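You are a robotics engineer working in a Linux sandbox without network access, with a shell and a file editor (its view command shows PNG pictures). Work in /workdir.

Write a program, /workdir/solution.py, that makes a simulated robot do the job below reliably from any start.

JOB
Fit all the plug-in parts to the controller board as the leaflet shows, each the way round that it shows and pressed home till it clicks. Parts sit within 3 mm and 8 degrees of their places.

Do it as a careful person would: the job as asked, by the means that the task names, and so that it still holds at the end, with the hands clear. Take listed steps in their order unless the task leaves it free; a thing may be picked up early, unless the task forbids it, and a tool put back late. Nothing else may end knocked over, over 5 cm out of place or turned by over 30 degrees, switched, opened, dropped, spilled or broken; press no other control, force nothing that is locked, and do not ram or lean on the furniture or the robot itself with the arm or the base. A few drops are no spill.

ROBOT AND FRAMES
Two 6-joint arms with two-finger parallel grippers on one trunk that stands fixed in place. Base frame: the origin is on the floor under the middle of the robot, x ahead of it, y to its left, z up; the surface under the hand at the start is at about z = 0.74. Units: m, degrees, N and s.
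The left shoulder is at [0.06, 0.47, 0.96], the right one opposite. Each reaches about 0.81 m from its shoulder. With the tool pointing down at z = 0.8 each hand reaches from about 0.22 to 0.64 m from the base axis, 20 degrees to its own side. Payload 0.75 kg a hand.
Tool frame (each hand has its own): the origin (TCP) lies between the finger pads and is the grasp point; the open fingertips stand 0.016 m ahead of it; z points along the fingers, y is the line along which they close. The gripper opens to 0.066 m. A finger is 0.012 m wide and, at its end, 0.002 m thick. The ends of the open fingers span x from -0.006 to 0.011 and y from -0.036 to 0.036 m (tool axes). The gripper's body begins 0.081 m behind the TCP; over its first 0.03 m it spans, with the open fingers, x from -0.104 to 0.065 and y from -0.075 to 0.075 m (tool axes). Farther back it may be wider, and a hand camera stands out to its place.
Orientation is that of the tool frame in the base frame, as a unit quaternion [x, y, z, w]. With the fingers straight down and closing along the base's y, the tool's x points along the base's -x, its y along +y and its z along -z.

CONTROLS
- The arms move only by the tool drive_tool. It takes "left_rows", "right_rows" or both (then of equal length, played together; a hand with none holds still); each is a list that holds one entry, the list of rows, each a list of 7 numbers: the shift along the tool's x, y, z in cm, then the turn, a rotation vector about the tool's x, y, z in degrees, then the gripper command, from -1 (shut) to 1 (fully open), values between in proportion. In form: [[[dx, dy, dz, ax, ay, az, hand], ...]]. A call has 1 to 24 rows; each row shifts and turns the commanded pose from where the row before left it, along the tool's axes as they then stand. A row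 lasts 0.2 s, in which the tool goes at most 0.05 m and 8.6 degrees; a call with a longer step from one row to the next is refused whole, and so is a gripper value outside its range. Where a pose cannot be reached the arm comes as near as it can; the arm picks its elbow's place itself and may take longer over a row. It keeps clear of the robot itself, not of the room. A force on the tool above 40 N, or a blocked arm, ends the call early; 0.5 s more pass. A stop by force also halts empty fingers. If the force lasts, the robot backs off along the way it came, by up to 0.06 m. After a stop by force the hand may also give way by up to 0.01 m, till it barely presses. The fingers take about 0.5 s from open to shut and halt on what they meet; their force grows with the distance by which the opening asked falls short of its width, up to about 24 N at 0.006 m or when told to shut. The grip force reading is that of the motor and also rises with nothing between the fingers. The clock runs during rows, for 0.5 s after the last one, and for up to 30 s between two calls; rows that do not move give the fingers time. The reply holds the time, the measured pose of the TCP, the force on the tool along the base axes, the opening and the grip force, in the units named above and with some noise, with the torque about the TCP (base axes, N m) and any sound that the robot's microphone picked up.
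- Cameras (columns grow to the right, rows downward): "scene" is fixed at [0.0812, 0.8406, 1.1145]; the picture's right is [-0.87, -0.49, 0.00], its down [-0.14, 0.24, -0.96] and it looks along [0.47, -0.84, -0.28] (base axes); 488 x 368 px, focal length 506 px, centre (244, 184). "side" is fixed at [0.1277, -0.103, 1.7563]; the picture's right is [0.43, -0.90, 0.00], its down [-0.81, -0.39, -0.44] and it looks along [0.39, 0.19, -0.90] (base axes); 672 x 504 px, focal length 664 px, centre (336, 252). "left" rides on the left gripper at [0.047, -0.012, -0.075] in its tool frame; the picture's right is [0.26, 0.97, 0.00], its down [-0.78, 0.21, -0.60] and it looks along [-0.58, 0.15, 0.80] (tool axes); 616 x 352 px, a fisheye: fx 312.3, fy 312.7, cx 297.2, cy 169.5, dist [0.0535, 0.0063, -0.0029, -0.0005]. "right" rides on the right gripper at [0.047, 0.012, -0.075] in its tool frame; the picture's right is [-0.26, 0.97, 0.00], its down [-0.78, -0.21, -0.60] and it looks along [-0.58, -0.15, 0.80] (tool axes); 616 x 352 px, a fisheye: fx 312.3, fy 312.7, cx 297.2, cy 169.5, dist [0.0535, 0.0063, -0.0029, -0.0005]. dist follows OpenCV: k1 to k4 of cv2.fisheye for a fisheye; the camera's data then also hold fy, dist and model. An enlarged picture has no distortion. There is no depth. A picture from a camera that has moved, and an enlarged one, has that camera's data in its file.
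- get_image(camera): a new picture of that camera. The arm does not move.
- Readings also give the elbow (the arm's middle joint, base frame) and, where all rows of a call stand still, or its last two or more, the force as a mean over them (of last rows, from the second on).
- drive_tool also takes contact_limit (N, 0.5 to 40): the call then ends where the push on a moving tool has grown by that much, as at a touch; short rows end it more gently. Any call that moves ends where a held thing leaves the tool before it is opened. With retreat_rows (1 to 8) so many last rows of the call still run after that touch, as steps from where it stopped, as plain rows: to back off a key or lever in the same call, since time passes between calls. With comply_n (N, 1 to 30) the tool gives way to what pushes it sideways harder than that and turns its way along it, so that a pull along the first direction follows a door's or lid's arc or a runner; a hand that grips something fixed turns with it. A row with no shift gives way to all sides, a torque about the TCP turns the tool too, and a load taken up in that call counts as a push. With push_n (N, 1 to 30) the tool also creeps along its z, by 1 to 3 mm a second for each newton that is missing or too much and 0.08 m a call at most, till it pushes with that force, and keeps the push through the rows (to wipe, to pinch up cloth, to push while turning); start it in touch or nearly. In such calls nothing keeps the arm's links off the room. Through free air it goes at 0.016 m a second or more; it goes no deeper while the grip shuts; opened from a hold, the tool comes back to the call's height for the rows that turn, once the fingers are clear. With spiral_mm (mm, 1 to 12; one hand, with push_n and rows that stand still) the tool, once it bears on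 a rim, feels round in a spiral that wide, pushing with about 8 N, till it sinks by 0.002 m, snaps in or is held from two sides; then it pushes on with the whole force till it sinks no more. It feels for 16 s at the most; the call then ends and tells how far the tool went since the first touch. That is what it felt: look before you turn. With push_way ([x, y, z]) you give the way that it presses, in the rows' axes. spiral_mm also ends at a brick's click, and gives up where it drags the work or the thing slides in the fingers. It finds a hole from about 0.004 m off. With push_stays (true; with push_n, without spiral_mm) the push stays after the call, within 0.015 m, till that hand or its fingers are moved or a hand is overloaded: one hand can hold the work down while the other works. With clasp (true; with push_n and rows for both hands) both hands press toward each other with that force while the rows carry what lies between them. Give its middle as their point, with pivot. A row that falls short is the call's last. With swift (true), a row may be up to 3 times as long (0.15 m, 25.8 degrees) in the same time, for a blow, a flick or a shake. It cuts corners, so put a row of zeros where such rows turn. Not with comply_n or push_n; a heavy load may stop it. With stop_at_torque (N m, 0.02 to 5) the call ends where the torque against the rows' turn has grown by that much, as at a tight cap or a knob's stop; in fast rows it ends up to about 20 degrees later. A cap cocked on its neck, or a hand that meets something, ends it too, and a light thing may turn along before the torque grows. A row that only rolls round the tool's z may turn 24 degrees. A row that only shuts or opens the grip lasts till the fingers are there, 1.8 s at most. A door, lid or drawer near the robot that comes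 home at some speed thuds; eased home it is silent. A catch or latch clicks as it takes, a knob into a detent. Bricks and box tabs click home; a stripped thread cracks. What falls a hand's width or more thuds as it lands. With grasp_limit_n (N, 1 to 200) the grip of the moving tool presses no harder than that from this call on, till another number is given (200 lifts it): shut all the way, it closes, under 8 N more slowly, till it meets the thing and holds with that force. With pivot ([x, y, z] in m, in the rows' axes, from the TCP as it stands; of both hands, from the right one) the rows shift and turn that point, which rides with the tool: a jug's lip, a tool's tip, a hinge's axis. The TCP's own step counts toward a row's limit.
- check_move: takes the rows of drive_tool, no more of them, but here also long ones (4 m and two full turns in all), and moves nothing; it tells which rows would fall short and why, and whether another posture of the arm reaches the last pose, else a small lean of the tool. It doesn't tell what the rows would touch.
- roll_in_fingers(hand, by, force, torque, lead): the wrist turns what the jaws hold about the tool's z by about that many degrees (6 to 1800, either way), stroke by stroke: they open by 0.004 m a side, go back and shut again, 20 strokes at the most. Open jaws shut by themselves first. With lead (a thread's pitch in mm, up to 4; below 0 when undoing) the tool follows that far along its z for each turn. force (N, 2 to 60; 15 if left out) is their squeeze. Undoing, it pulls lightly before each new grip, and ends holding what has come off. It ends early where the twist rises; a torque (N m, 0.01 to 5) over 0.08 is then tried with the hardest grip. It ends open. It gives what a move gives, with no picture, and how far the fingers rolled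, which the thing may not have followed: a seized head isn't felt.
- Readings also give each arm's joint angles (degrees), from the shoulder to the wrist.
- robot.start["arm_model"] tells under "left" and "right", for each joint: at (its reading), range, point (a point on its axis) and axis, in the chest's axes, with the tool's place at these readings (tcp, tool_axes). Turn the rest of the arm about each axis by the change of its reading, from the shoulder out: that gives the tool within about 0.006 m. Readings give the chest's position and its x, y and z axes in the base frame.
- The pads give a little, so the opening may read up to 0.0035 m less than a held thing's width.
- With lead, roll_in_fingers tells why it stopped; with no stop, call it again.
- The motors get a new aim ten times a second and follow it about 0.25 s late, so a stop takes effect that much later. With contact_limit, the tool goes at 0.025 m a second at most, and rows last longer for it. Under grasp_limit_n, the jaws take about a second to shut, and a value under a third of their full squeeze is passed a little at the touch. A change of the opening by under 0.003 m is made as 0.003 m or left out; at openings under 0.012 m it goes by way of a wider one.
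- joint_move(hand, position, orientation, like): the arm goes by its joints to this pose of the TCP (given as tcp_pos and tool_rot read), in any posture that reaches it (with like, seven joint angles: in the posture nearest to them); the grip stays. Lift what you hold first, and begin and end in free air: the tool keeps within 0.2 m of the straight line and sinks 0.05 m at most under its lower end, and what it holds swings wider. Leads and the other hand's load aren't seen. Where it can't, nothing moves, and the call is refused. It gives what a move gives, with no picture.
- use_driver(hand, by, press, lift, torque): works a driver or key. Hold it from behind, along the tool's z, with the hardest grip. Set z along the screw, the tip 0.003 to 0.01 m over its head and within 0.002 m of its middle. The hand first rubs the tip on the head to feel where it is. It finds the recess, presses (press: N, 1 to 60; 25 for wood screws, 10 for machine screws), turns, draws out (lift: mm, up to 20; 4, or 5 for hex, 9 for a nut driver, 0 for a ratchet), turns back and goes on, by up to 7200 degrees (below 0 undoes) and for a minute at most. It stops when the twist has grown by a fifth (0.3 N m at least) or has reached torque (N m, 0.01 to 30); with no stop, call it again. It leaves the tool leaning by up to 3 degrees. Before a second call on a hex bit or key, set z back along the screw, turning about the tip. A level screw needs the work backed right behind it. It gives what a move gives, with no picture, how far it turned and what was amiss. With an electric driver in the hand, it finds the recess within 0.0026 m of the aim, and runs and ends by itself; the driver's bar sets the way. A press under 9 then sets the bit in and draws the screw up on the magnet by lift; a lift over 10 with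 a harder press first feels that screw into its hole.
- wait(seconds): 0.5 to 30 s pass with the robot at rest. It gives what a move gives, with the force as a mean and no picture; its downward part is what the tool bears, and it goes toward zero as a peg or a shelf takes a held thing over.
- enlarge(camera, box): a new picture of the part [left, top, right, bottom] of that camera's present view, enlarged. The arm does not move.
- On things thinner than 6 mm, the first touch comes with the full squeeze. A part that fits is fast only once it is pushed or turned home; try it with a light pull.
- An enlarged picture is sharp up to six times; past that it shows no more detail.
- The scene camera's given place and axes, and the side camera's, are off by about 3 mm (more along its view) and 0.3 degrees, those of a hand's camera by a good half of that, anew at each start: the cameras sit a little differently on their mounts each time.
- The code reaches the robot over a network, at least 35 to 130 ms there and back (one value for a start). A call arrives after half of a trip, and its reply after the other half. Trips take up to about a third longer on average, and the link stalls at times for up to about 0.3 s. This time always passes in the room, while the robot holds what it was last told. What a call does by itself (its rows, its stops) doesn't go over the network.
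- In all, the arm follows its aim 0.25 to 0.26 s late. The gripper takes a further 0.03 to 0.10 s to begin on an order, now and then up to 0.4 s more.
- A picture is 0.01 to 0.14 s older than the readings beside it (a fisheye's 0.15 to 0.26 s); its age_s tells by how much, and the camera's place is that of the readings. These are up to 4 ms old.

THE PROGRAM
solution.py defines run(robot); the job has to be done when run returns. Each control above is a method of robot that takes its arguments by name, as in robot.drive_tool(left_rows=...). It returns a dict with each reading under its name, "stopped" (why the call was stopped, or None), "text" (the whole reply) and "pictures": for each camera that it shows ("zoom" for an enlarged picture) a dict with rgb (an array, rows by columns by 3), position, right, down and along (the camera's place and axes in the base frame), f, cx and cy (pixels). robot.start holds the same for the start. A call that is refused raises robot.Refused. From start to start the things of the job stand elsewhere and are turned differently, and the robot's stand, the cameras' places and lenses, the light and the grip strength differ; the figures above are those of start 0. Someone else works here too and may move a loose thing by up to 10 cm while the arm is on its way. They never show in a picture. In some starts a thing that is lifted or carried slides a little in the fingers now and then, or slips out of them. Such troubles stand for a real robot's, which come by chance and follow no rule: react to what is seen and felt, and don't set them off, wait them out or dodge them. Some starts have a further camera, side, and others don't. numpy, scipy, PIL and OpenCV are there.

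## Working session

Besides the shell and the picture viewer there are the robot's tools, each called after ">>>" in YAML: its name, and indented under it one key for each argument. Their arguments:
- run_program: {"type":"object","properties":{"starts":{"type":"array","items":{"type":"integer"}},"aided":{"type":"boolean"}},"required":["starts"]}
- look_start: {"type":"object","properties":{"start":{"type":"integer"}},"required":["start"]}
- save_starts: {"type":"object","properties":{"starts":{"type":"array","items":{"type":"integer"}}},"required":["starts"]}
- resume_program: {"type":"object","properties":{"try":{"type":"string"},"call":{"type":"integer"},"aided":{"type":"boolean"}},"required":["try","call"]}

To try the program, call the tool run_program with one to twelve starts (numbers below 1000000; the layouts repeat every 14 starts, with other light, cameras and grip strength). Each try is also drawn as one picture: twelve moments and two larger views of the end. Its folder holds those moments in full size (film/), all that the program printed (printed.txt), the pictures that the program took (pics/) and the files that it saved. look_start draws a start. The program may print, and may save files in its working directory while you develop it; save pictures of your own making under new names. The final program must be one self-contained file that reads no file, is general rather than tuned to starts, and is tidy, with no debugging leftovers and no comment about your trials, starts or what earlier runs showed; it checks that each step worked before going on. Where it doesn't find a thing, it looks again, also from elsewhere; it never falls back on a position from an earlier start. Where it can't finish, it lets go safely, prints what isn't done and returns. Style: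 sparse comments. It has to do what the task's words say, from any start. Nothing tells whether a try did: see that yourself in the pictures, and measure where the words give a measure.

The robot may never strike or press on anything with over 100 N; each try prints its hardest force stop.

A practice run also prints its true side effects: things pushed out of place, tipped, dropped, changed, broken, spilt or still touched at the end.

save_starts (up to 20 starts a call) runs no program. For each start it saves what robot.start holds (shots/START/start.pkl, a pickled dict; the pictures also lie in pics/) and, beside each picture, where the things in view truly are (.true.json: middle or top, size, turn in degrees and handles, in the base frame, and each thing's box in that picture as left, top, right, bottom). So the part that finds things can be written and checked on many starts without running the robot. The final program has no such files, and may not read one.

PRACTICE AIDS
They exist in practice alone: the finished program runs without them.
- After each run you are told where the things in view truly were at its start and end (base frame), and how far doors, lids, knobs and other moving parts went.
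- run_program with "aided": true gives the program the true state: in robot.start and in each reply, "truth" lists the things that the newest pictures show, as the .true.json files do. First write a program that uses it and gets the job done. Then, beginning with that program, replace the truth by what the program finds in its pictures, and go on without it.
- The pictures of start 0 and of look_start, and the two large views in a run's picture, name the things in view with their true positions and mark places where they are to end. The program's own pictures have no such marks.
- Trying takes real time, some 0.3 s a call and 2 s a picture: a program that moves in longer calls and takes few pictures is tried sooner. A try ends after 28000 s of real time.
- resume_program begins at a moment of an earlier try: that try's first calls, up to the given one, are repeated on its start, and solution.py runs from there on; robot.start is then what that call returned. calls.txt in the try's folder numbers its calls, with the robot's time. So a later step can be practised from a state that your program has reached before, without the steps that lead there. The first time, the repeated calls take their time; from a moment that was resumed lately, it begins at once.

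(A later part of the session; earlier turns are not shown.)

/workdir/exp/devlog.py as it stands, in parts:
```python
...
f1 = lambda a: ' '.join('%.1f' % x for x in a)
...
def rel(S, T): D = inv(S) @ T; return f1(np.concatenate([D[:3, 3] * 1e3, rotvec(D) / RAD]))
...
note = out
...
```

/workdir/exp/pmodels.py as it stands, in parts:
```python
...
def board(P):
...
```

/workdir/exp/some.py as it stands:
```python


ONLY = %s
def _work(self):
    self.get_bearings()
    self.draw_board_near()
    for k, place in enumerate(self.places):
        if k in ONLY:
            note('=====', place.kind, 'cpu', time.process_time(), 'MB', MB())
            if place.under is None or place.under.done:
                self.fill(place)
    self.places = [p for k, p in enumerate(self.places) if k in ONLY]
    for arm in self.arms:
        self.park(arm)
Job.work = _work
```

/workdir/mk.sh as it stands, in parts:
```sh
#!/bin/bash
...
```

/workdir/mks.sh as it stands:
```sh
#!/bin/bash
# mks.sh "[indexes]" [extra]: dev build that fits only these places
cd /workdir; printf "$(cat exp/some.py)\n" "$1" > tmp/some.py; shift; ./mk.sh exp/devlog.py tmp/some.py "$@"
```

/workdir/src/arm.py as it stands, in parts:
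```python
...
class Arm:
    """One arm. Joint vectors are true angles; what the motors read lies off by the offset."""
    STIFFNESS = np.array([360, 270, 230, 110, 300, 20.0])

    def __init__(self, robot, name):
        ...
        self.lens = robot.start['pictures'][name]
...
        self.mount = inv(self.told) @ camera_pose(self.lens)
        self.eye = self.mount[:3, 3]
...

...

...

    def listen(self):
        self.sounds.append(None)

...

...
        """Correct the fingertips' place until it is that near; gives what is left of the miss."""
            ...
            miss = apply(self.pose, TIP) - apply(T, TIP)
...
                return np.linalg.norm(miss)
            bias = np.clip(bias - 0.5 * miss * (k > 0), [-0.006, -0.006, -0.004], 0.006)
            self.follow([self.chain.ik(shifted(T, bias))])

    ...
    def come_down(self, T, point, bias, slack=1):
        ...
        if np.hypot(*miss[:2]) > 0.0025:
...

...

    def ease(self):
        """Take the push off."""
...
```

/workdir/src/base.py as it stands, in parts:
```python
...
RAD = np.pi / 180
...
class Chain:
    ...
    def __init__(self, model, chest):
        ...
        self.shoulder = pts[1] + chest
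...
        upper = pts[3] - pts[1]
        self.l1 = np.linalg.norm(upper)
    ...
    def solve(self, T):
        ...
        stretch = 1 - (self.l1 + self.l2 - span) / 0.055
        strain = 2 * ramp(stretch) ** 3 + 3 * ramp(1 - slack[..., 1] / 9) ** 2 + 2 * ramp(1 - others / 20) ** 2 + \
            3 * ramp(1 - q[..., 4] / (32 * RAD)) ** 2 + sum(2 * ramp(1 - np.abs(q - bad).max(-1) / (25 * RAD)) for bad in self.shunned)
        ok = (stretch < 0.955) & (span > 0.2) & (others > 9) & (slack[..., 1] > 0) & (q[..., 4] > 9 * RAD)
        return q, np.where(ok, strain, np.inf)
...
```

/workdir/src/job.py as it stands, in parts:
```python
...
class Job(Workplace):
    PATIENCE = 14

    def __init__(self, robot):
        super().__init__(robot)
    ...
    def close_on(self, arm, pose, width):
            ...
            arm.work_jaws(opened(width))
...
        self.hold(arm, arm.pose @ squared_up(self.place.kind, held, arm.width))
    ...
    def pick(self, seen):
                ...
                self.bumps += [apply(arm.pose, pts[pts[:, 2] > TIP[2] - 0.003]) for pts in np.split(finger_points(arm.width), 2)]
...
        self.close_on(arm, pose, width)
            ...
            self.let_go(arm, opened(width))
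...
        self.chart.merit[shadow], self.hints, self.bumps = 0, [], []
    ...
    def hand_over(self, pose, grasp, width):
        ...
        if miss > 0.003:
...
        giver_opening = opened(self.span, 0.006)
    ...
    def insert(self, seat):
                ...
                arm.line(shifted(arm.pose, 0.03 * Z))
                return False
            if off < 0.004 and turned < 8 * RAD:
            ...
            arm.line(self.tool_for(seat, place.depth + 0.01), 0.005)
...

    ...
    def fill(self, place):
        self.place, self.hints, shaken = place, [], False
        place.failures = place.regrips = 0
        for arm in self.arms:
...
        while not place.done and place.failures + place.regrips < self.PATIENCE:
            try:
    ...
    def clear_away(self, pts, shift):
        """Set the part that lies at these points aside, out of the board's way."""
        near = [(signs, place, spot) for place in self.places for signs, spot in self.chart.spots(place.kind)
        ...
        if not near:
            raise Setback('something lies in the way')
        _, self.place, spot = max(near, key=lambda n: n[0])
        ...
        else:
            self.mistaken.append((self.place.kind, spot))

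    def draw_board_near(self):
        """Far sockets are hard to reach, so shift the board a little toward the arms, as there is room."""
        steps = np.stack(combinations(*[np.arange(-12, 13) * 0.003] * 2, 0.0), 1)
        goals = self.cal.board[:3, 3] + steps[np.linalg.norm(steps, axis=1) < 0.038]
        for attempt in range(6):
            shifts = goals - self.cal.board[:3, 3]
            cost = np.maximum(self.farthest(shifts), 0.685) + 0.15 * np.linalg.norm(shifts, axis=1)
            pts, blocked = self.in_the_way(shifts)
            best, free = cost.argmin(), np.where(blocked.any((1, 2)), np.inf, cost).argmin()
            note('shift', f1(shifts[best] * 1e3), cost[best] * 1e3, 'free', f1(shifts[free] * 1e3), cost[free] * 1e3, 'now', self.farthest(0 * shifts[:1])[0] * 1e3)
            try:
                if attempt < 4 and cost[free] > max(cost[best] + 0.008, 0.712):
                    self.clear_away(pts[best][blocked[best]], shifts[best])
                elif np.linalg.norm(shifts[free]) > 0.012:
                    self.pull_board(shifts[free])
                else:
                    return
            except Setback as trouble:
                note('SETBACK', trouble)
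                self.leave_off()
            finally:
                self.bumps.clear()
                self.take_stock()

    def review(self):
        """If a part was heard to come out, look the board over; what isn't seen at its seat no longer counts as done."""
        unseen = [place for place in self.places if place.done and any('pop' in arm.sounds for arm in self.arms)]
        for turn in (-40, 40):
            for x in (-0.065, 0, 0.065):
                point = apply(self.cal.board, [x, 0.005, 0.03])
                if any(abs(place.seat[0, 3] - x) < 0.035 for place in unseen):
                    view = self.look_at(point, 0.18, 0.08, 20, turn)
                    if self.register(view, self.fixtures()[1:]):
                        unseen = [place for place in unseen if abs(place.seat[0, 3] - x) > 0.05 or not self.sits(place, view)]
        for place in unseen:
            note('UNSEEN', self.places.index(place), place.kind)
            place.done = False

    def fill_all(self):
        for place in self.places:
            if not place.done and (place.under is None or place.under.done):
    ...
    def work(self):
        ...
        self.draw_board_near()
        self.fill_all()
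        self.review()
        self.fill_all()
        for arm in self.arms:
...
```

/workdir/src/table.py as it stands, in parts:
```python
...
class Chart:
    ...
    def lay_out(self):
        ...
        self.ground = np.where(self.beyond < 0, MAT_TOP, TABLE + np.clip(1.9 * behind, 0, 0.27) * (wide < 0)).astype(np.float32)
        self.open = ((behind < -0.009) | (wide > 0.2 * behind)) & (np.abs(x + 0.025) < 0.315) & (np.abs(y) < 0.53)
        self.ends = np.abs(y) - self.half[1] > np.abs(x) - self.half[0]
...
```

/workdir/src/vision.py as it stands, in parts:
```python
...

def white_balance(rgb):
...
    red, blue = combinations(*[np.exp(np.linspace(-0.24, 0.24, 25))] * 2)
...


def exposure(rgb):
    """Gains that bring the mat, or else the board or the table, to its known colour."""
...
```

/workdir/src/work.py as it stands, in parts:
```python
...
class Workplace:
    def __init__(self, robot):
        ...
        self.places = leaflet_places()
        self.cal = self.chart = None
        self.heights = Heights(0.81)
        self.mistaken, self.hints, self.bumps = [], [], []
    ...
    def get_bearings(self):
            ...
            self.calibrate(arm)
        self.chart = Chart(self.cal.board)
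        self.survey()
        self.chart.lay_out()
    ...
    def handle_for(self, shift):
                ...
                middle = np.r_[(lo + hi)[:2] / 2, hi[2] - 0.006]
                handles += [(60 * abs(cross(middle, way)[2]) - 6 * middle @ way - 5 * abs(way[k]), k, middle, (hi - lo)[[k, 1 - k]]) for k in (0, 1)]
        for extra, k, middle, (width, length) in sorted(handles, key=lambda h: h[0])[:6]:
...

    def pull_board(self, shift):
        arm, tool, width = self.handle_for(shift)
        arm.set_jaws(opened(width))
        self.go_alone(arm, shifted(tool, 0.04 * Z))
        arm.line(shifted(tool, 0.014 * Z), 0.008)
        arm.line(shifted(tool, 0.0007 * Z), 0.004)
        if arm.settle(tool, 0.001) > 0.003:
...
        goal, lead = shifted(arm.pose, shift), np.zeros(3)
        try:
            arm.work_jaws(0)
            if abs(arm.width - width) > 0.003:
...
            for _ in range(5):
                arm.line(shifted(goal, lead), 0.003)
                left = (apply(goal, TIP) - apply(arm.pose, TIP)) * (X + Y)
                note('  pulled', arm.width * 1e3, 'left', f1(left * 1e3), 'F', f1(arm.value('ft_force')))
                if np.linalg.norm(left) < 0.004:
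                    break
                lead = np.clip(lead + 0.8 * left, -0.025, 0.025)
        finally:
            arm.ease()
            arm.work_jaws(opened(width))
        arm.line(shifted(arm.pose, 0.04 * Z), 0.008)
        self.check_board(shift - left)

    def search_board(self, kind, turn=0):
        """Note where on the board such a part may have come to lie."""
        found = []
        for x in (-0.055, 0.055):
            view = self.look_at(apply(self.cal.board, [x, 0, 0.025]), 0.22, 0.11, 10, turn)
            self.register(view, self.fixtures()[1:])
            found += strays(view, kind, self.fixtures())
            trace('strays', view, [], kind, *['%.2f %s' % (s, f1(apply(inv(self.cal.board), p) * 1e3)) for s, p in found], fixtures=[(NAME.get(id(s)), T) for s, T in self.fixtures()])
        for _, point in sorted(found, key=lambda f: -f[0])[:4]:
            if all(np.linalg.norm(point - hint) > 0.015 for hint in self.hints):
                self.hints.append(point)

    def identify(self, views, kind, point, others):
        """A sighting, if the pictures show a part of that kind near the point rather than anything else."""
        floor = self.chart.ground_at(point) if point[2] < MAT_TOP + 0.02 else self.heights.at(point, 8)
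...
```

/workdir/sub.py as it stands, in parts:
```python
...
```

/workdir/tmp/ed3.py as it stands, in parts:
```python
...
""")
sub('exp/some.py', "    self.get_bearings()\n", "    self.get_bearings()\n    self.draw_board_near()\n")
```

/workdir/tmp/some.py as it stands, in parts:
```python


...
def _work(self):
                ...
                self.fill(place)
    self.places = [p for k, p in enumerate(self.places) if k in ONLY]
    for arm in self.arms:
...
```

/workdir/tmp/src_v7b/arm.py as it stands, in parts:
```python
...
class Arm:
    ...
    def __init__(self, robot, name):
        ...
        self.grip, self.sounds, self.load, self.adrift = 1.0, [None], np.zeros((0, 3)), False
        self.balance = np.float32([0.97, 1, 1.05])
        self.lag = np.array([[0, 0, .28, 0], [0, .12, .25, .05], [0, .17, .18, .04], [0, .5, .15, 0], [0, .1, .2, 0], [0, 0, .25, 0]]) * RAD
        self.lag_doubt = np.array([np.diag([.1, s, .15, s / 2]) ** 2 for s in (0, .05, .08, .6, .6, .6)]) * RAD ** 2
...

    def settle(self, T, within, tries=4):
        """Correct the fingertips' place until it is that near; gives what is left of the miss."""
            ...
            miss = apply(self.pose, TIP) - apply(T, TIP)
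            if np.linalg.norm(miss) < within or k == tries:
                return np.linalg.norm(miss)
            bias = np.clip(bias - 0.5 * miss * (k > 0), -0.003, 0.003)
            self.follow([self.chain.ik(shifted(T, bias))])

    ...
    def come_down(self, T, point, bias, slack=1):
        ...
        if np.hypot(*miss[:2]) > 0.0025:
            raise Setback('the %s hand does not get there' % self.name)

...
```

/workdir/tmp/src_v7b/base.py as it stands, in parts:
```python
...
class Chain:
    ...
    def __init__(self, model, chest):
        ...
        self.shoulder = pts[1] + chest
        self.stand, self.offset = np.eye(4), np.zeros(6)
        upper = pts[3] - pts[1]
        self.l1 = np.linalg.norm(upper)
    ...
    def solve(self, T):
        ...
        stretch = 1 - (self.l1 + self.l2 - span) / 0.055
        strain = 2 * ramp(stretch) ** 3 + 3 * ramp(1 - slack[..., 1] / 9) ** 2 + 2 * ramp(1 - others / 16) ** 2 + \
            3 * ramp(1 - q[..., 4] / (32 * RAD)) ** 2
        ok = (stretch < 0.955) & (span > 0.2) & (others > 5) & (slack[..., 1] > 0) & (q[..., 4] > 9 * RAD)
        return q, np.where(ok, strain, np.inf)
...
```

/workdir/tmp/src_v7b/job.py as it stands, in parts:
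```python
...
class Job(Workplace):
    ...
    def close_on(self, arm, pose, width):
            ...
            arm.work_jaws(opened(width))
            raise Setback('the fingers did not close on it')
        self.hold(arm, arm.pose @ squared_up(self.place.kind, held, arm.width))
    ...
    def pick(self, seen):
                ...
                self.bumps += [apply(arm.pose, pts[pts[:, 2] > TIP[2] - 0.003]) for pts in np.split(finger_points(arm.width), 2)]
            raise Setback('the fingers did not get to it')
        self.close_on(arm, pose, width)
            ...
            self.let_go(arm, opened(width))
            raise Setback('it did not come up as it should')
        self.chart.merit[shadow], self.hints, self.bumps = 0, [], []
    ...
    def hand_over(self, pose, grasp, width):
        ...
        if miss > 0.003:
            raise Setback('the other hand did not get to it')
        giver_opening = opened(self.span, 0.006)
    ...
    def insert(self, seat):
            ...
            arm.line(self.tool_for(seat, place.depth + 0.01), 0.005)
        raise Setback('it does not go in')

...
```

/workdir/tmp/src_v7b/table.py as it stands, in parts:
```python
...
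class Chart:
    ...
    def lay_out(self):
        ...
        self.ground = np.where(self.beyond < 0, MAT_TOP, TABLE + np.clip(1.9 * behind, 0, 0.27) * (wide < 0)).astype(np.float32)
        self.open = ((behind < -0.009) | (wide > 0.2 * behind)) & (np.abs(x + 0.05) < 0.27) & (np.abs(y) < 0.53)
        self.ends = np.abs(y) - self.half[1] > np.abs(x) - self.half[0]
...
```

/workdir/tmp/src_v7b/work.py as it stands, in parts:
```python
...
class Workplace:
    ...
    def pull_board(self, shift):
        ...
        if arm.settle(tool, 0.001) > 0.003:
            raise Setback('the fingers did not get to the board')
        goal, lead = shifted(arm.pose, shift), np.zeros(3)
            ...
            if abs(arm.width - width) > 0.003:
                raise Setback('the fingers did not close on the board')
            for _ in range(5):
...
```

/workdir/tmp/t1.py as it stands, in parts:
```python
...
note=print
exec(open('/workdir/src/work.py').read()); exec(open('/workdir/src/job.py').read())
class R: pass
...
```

```bash
cd /workdir && cp -r src tmp/src_v7b 2>/dev/null; cat > tmp/e1.py <<'EOF'
from sub import sub
# white balance
sub('vision', '''def exposure(rgb):''', '''def white_balance(rgb):
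    """Gains under which the most of a wide view looks like the mat and the table."""
    some = np.float32(rgb[::8, ::8].reshape(-1, 3))
    red, blue = combinations(*[np.exp(np.linspace(-0.24, 0.24, 25))] * 2)
    gains = np.float32([red, np.ones_like(red), blue]).T
    hues = tint(some[some[:, 1] > 60] * gains[:, None])[..., :2]
    offs = (hues - PAINT_TINT[PAINT_NAMES.index(name), :2] for name in ('mat', 'table'))
    return gains[np.argmax(sum(np.sqrt(np.exp(-dot(off, off) / 0.035 ** 2).sum(1)) for off in offs))]


def exposure(rgb):''')
sub('arm', '''        self.balance = np.float32([0.97, 1, 1.05])
''', '')
sub('arm', '''        self.mount = inv(self.told)''', '''        self.balance = white_balance(self.lens['rgb'])
        self.mount = inv(self.told)''')
# shunned postures
sub('base', '''        self.stand, self.offset = np.eye(4), np.zeros(6)
''', '''        self.stand, self.offset, self.shunned = np.eye(4), np.zeros(6), []
''')
sub('base', '''(32 * RAD)) ** 2
''', '''(32 * RAD)) ** 2 + sum(2 * ramp(1 - np.abs(q - bad).max(-1) / (25 * RAD)) for bad in self.shunned)
''')
sub('base', '(others > 5)', '(others > 9)')
sub('base', '1 - others / 16', '1 - others / 20')
sub('arm', '''    def listen(self):''', '''    def failure(self, why):
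        """A setback, after which this posture is shunned."""
        self.chain.shunned.append(self.q)
        return Setback(why)

    def listen(self):''')
sub('arm', "raise Setback('the %s hand does not get there' % self.name)", "raise self.failure('the %s hand does not get there' % self.name)")
sub('job', "raise Setback('the fingers did not close on it')", "raise arm.failure('the fingers did not close on it')")
sub('job', "raise Setback('the fingers did not get to it')", "raise arm.failure('the fingers did not get to it')")
sub('job', "raise Setback('it did not come up as it should')", "raise arm.failure('it did not come up as it should')")
sub('job', "raise Setback('the other hand did not get to it')", "raise taker.failure('the other hand did not get to it')")
sub('job', "raise Setback('it does not go in')", "raise arm.failure('it does not go in')")
sub('work', "raise Setback('the fingers did not get to the board')", "raise arm.failure('the fingers did not get to the board')")
sub('work', "raise Setback('the fingers did not close on the board')", "raise arm.failure('the fingers did not close on the board')")
sub('job', '''        place.failures = place.regrips = 0
''', '''        place.failures = place.regrips = 0
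        for arm in self.arms:
            arm.chain.shunned.clear()
''')
# settle
sub('arm', 'def settle(self, T, within, tries=4):', 'def settle(self, T, within, tries=8):')
sub('arm', 'if np.linalg.norm(miss) < within or k == tries:', 'if np.linalg.norm(miss) < within * max(1, k / 3) or k == tries:')
sub('arm', '(k > 0), -0.003, 0.003)\n            self.follow', '(k > 0), [-0.006, -0.006, -0.004], 0.006)\n            self.follow')
# chart
sub('table', '(np.abs(x + 0.05) < 0.27)', '(np.abs(x + 0.025) < 0.315)')
EOF
python3 tmp/e1.py && ./mk.sh exp/devlog.py && cat tmp/ch.py && python3 tmp/ch.py 333 311 326 319
```

```text
exec(open('/workdir/tmp/rp.py').read())
def chart_of(r):
    S=[l for l in pics(r) if l['tag']=='survey'][:18]
    c=Chart(S[0]['board'])
    for l in S: c.add(lview(l),l['point'],0.2)
    c.lay_out(); c.sort_out(); return c
def rgb_of(t):
    t=t.astype(np.float32); m=np.exp(t[...,2]); a=t[...,0]*m/0.707; b=t[...,1]*m/0.408; s=3*(m-22)
    B=(s-b)/3; return np.clip(np.stack([(s-B+a)/2,(s-B-a)/2,B],-1),0,255).astype(np.uint8)
def show(c):
    im=np.ascontiguousarray(rgb_of(c.tints)); pal=np.array([p[0] for p in PAINTS.values()],np.uint8)
    p=pal[c.paint]; p[c.paint==c.BARE]=255; p[c.paint==c.GREY]=(255,0,255); p[c.cloth>0]=(200,255,255); p[~c.open]=(230,230,200)
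    for x in (im,p): x[np.abs(c.beyond.astype(np.float32))<0.001]=(255,0,0)
    return [np.ascontiguousarray(x[150:760,130:1300][::-1,::-1]) for x in (im,p)]
if __name__=='__main__':
    ims=[]
    for r in [sorted(glob.glob('/workdir/runs/*_start'+a))[-1] for a in sys.argv[1:]]:
        c=chart_of(r); print(r[-3:],f1(c.mat[:3,3]*1e3),'%.1f'%(np.arctan2(c.mat[1,0],c.mat[0,0])/RAD),f1(c.half*1e3),f1(np.array(c.leaflet)*1e3)); ims+=show(c)[1:]; [print('   ',k,' '.join('%.2f(%d,%d)'%(g,*(p[:2]*1e3)) for g,p in c.spots(k)[:n])) for k,n in (('heat sink',9),('regulator',3),('knob',3),('yellow driver',2))]
    im=np.concatenate([np.concatenate(ims[k:k+2],1) for k in range(0,len(ims),2)],0)
    cv2.imwrite('/workdir/tmp/a.png',cv2.resize(im,None,fx=0.68,fy=0.68,interpolation=cv2.INTER_AREA)[...,::-1])
333 546.3 37.5 752.0 1.3 139.1 369.4 178.1 -235.0 225.0
    heat sink 0.90(504,316) 0.89(547,-259) 0.87(664,173) 0.84(511,218) 0.69(684,416) 0.46(405,-122) 0.45(716,-174) 0.37(715,-39) 0.34(484,-270)
    regulator 0.76(549,-265) 0.69(524,-306) 0.59(504,312)
    knob 0.81(525,-307) 0.41(558,-269) 0.19(616,-95)
    yellow driver 0.53(604,167) 0.22(620,-78)Traceback (most recent call last):
  File "/workdir/tmp/ch.py", line 18, in <module>
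    c=chart_of(r); print(r[-3:],f1(c.mat[:3,3]*1e3),'%.1f'%(np.arctan2(c.mat[1,0],c.mat[0,0])/RAD),f1(c.half*1e3),f1(np.array(c.leaflet)*1e3)); ims+=show(c)[1:]; [print('   ',k,' '.join('%.2f(%d,%d)'%(g,*(p[:2]*1e3)) for g,p in c.spots(k)[:n])) for k,n in (('heat sink',9),('regulator',3),('knob',3),('yellow driver',2))]
  File "/workdir/tmp/ch.py", line 3, in chart_of
    S=[l for l in pics(r) if l['tag']=='survey'][:18]
                  ~~~~^^^
  File "<string>", line 55, in pics
  File "<string>", line 50, in rd
FileNotFoundError: [Errno 2] No such file or directory: '/workdir/runs/035_start311/log.pk'
```

```bash
cd /workdir && ls runs | tr '\n' ' '; rm -rf runs/035_start311 runs/034_start311; sed -i 's/im\[150:760/im[120:800/; s/x\[150:760,130:1300\]/x[110:800,130:1300]/' tmp/ch.py; python3 tmp/ch.py 333 311 326 319 | grep -v '^    '; df -h /workdir | tail -1
```

```text
002_start0 003_start2 005_start0 006_start0 007_start4 008_start1 008_start2 008_start7 008_start8 009_start0 010_start0 010_start4 010_start8 011_start0 011_start8 012_start0 013_start0 014_start0 015_start0 016_start0 017_start0 018_start0 019_start0 020_start0 021_start0 022_start4 023_start8 024_start8 025_start15 025_start19 025_start23 025_start26 025_start27 026_start0 027_start201 027_start202 027_start203 027_start204 027_start205 027_start207 027_start208 028_start0 029_start0 029_start5 029_start6 030_start0 031_start295 031_start298 031_start300 031_start301 031_start303 031_start305 032_start309 032_start312 032_start315 032_start319 033_start308 033_start310 033_start311 033_start313 033_start316 033_start318 033_start320 033_start321 033_start326 033_start333 035_start311 333 546.3 37.5 752.0 1.3 139.1 369.4 178.1 -235.0 225.0
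311 547.4 38.2 752.0 0.9 139.3 369.3 162.3 -225.0 245.0
326 542.4 26.7 752.0 -1.5 138.9 368.5 178.9 -225.0 225.0
319 542.0 33.8 752.0 0.4 139.0 368.5 176.0 -235.0 225.0
/dev/vda        252G  7.9G   74G  10% /
```

View /workdir/tmp/a.png

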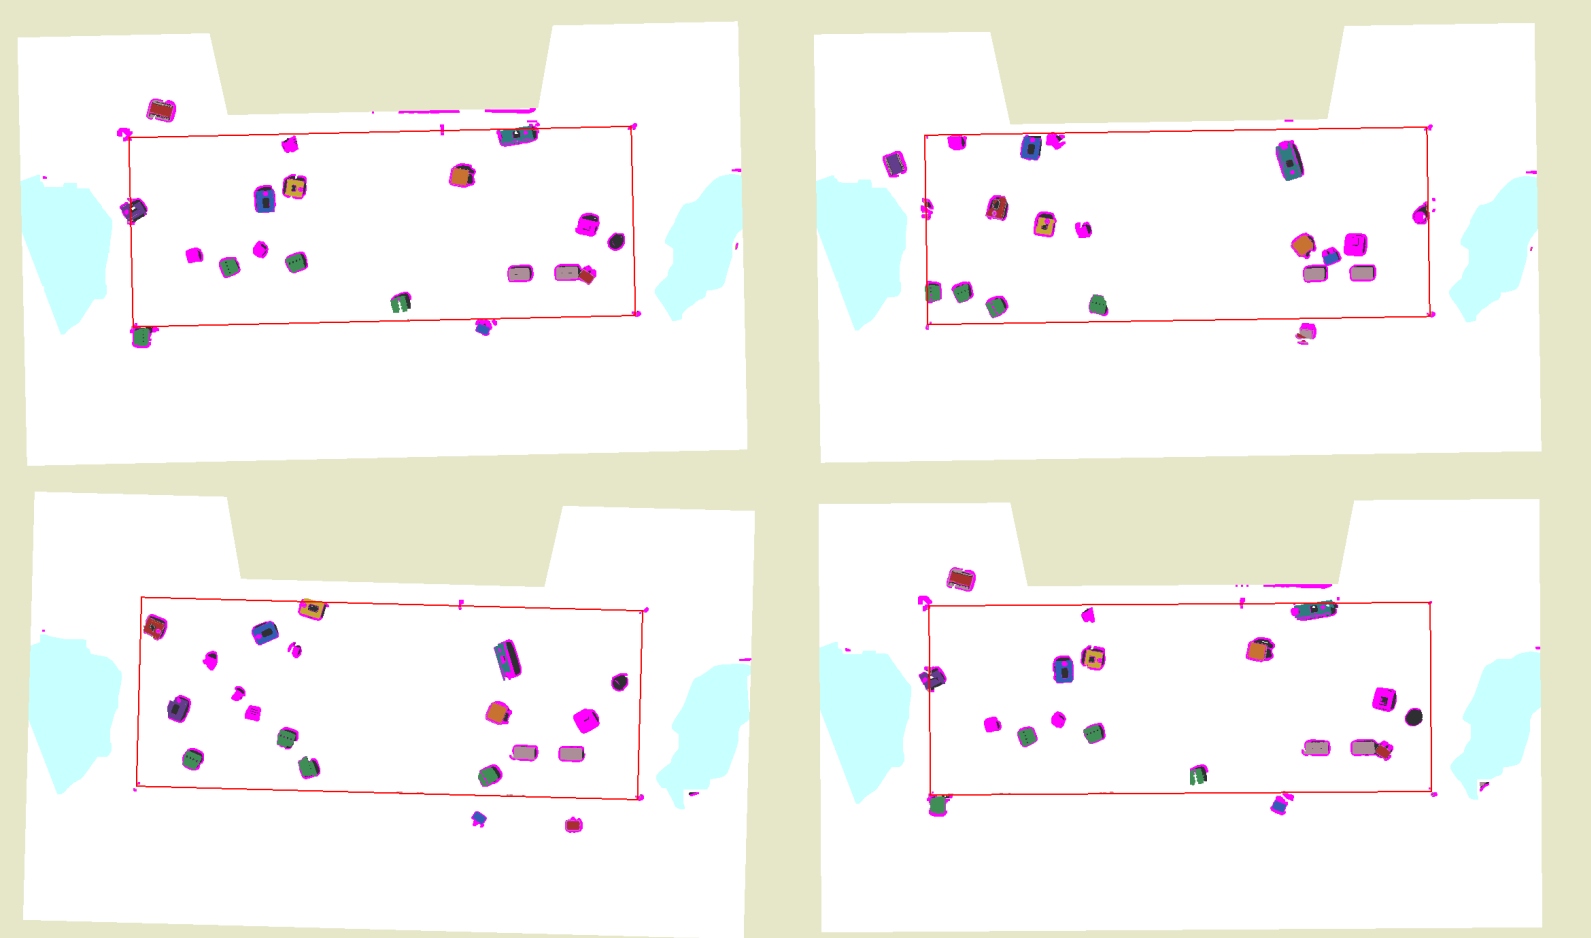

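```bash
cd /workdir && cat > tmp/e2.py <<'EOF'
from sub import sub
sub('arm', 'STIFFNESS = np.array([360, 270', 'STIFFNESS = np.array([85, 270')
sub('arm', '''    def ease(self):''', '''    def haul(self, shift):
        """Drag what the fingers hold or touch that far along the table, with as much push as it takes; gives the way made."""
        start, way = self.pose, unit(shift)
        push, made = 8 * way, 0 * way
        for _ in range(45):
            T = shifted(start, (made @ way + 0.005) * way)
            q = self.chain.ik(T)
            J = self.chain.jacobian(q)
            turn = np.linalg.lstsq(J, np.r_[way, 0, 0, 0], rcond=None)[0]
            aim = self.aim_for(q, np.clip(4 * turn / np.abs(turn).max(), -1, 1), J[:3].T @ push)
            going = self.play([(self.aim + aim) / 2, aim, aim])
            made = (apply(self.pose, TIP) - apply(start, TIP)) * (X + Y)
            note('  haul', f1(made * 1e3), 'push', f1(push), 'F', f1(self.value('ft_force')), 'off', rel(T, self.pose), 'w', self.width * 1e3)
            if not going or made @ way > shift @ way - 0.003 or np.linalg.norm(self.value('ft_force')) > 36 or push @ way > 60:
                break
            push += 500 * (apply(T, TIP) - apply(self.pose, TIP) - 0.001 * way) * (X + Y)
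        self.ease()
        return made

    def ease(self):''')
old = open('src/work.py').read()
a, b = old.index('    def pull_board(self, shift):'), old.index('    def search_board(')
new = '''    def pull_board(self, shift):
        arm, tool, width = self.handle_for(shift)
        arm.set_jaws(opened(width))
        self.go_alone(arm, shifted(tool, 0.04 * Z))
        arm.line(shifted(tool, 0.014 * Z), 0.008)
        arm.line(shifted(tool, 0.0007 * Z), 0.004)
        if arm.settle(tool, 0.001) > 0.003:
            raise arm.failure('the fingers did not get to the board')
        try:
            arm.work_jaws(0)
            if abs(arm.width - width) > 0.003:
                raise arm.failure('the fingers did not close on the board')
            made = arm.haul(shift)
        finally:
            arm.work_jaws(opened(width))
        if np.linalg.norm(made - shift) > 0.012:
            arm.chain.shunned.append(arm.q)
        arm.line(shifted(arm.pose, 0.04 * Z), 0.008)
        self.check_board(made)

    def push_board(self, shift):
        """Push the board along with the shut fingertips against its base, in line with its middle."""
        way = unit(shift)
        ahead = way @ self.cal.board[:3, :3]
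        reach = BOARD.size[:2] / 2 / (np.abs(ahead[:2]) + 1e-6)
        normal = self.cal.board[:3, reach.argmin()] * np.sign(ahead[reach.argmin()])
        point = self.cal.board[:3, 3] - reach.min() * way + 0.005 * Z
        aside, tilt, roll = combinations(np.arange(-60, 61, 15) * RAD, np.arange(20, 62, 5) * RAD, np.arange(0, 360, 30) * RAD)
        axes = pointing(np.arctan2(way[1], way[0]) + aside, tilt, roll)
        tools, options = frame(axes, point - axes @ TIP), []
        for arm in self.arms:
            cost = pose_costs(arm, shifted(tools, -0.01 * normal), 0.0, self.heights) + arm.chain.solve(shifted(tools, shift))[1]
            cost += np.where(axes[..., 2] @ normal > 0.3, -2 * axes[..., 2] @ way, np.inf)
            options.append((cost.min(), arm, tools[cost.argmin()]))
        cost, arm, tool = min(options, key=lambda o: o[0])
        note('push', arm.name, cost, f1(shift * 1e3), 'tilt', np.arccos(-tool[2, 2]) / RAD, 'q', f1(arm.chain.ik(tool) / RAD))
        if cost == np.inf:
            raise Setback('no way to push the board')
        arm.set_jaws(0)
        self.go_alone(arm, shifted(tool, 0.04 * Z - 0.012 * normal))
        arm.line(shifted(tool, -0.01 * normal), 0.008)
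        arm.line(tool, 0.004)
        arm.settle(tool, 0.002)
        made = arm.haul(shift)
        arm.line(shifted(arm.pose, -0.015 * normal), 0.008)
        arm.line(shifted(arm.pose, 0.05 * Z))
        self.check_board(made)

'''
open('src/work.py', 'w').write(old[:a] + new + old[b:])
sub('work', "handles += [(60 * abs(cross(middle, way)[2]) - 6 * middle @ way - 5 * abs(way[k]), k, middle, (hi - lo)[[k, 1 - k]]) for k in (0, 1)]",
 "skew = 60 * abs(cross(middle, way)[2]) - 6 * middle @ way\n                handles += [(skew - 5 * abs(way[k]) + 30 * (hi - lo)[k], k, middle, (hi - lo)[[k, 1 - k]]) for k in (0, 1)]")
old = open('src/job.py').read()
a, b = old.index('    def draw_board_near(self):'), old.index('    def review(self):')
new = '''    def draw_board_near(self):
        """Far sockets are hard to reach, so shift the board toward the arms, as there is room."""
        steps = np.stack(combinations(np.arange(-22, 3) * 0.004, np.arange(-10, 11) * 0.004, 0.0), 1)
        seats = apply(inv(self.chart.mat), [self.seat(place)[:3, 3] for place in self.places])
        steps = steps[seats[:, 0].min() + steps @ self.chart.mat[:3, 0] > 0.005 - self.chart.half[0]]
        far = np.linalg.norm(steps, axis=1)
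        goals = self.cal.board[:3, 3] + steps
        cost = np.maximum(self.farthest(steps), 0.688) + 0.15 * far + 0.008 * (far > self.LEEWAY - 0.003)
        for attempt in range(9):
            shifts = goals - self.cal.board[:3, 3]
            pts, blocked = self.in_the_way(shifts)
            best, free = cost.argmin(), np.where(blocked.any((1, 2)), np.inf, cost).argmin()
            now = np.linalg.norm(shifts, axis=1).argmin()
            note('shift', f1(shifts[best] * 1e3), cost[best] * 1e3, 'free', f1(shifts[free] * 1e3), cost[free] * 1e3, 'now', cost[now] * 1e3, self.farthest(0 * shifts[:1])[0] * 1e3)
            try:
                if attempt < 6 and cost[free] > cost[best] + 0.008 and self.clear_away(pts[best][blocked[best]], shifts[best]):
                    continue
                if cost[free] > cost[now] - 0.005:
                    return
                self.pull_board(shifts[free])
            except Setback as trouble:
                note('SETBACK', trouble)
                self.leave_off()
            finally:
                self.bumps.clear()
                self.take_stock()

    def put_board_back(self):
        for _ in range(4):
            away = self.origin - self.cal.board[:3, 3]
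            note('away', f1(away * 1e3))
            if np.linalg.norm(away) < self.LEEWAY:
                return
            try:
                self.push_board(away - 0.02 * unit(away))
            except Setback as trouble:
                note('SETBACK', trouble)
                self.leave_off()

'''
open('src/job.py', 'w').write(old[:a] + new + old[b:])
sub('job', '''        """Set the part that lies at these points aside, out of the board's way."""''', '''        """Set the part that lies at these points aside, out of the board's way. False if no part lies there."""''')
sub('job', "            raise Setback('something lies in the way')", "            return False")
sub('job', '''            self.mistaken.append((self.place.kind, spot))
''', '''            self.mistaken.append((self.place.kind, spot))
        return True
''')
sub('job', "    PATIENCE = 14\n", "    PATIENCE = 14\n    LEEWAY = 0.044  # how far from where it stood the board may be left\n")
sub('job', '''        self.fill_all()
        for arm''', '''        self.fill_all()
        self.put_board_back()
        for arm''')
sub('work', "        self.cal = self.chart = None\n", "        self.cal = self.chart = self.origin = None\n")
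sub('work', "        self.chart = Chart(self.cal.board)\n", "        self.chart, self.origin = Chart(self.cal.board), self.cal.board[:3, 3]\n")
s=open('exp/some.py').read()
s=s.replace("    self.places = [p", "    self.put_board_back()\n    self.places = [p")
open('exp/some.py','w').write(s)
EOF
python3 tmp/e2.py && ./mk.sh exp/devlog.py && sed -i 's/^    with suppress(KeyError): j.pull_board.*$//' tmp/t1.py && python3 tmp/t1.py 308 310 311 313 316 318 319 320 326 309 312 315
```

```text
308 0 560.3 35.4 753.0 mat 548.0 34.6 139.5 369.5 170.5 -227.0 225.0
shift -40.0 -8.0 0.0 700.9274628050479 free -12.0 -12.0 0.0 717.0094345149026 now 729.2344665855727 729.2344665855727
   clear [0.4474 0.107  0.753 ]
   cpu 0.1
310 2 559.9 41.1 753.0 mat 547.7 41.5 139.3 369.0 168.3 -225.0 225.0
shift -40.0 8.0 0.0 698.6360013117744 free -28.0 0.0 0.0 709.9011491127035 now 726.9336939867916 726.9336939867916
   clear [0.4701 0.1335 0.753 ]
   cpu 0.1
311 3 559.7 37.4 753.0 mat 547.4 38.2 139.3 369.3 162.3 -225.0 245.0
shift -40.0 -8.0 0.0 698.5578738273063 free -36.0 -16.0 0.0 699.3179339147252 now 726.4862725979593 726.4862725979593
pull left -2.88393558032145 -36.0 -16.0 0.0 w 24.400000000000006 tilt 27.999999999999993 at 8.2 -43.0 25.7
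   cpu 0.3
313 5 522.3 23.0 753.0 mat 547.6 36.7 139.4 369.7 178.4 -229.0 225.0
shift -16.0 36.0 0.0 695.5640790014345 free -16.0 16.0 0.0 705.7027532570863 now 724.2260075334758 724.2260075334758
   clear [0.5938 0.1584 0.753 ]
   cpu 0.1
316 8 537.4 21.9 753.0 mat 547.3 30.8 139.0 368.8 174.0 -234.0 225.0
shift -28.0 -28.0 0.0 697.3799401251238 free -28.0 24.0 0.0 698.8940933902594 now 724.1391315140977 724.1391315140977
pull left -4.333782044741053 -28.0 24.0 0.0 w 21.000000000000004 tilt 0.0 at 84.0 10.0 24.0
   cpu 0.6
318 10 559.7 23.2 753.0 mat 547.5 22.9 139.3 369.6 168.3 -225.0 225.0
shift -40.0 0.0 0.0 696.1244892966678 free -4.0 0.0 0.0 718.1721052240717 now 720.6699939856231 720.6699939856231
   clear [0.4547 0.0554 0.753 ]
   cpu 0.1
319 11 571.7 21.9 753.0 mat 542.0 33.8 139.0 368.5 176.0 -235.0 225.0
shift -76.0 40.0 0.0 708.8825463321504 free -4.0 -4.0 0.0 749.8620064357634 now 753.45989401406 753.45989401406
   clear [0.4821 0.0661 0.753 ]
   cpu 0.1
320 12 552.4 -15.6 753.0 mat 548.5 22.9 139.4 369.0 174.4 -225.0 225.0
shift -44.0 -40.0 0.0 705.7901069310112 free -44.0 -40.0 0.0 705.7901069310112 now 733.1038524939634 733.1038524939634
pull right -3.1239459236819824 -44.0 -40.0 0.0 w 11.299999999999997 tilt 15.999999999999972 at 39.2 53.0 25.6
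   cpu 0.5
326 4 570.6 3.2 753.0 mat 542.4 26.7 138.9 368.5 178.9 -225.0 225.0
shift -76.0 -32.0 0.0 708.3693168768528 free -72.0 24.0 0.0 715.4429344429295 now 761.9797002941411 761.9797002941411
pull left -2.476185903939201 -72.0 24.0 0.0 w 4.159999999999997 tilt 48.00000000000002 at 30.5 6.0 27.1
   cpu 0.5
309 1 569.2 27.4 753.0 mat 557.0 26.7 139.3 369.5 172.3 -248.0 225.0
shift -40.0 -8.0 0.0 703.7173889596473 free -20.0 -8.0 0.0 716.1085257310706 now 729.7433024116223 729.7433024116223
   clear [0.457  0.0026 0.753 ]
   cpu 0.1
312 4 574.4 9.9 753.0 mat 546.2 33.7 138.9 368.8 178.9 -225.0 225.0
shift -76.0 -40.0 0.0 710.8676648744531 free -72.0 20.0 0.0 717.8832881089303 now 761.6011589086203 761.6011589086203
pull left -2.652788049324371 -72.0 20.0 0.0 w 4.159999999999997 tilt 48.00000000000002 at 30.5 6.0 27.1
   cpu 0.6
315 7 559.4 33.3 753.0 mat 547.5 32.5 139.2 369.4 169.2 -244.0 225.0
shift -40.0 -8.0 0.0 697.6199374960981 free -8.0 -12.0 0.0 717.1828683444066 now 725.0497332677504 725.0497332677504
   clear [0.4519 0.0201 0.753 ]
   cpu 0.1
```

```bash
cd /workdir && ./mks.sh "[]"
```

```text
(no output)
```

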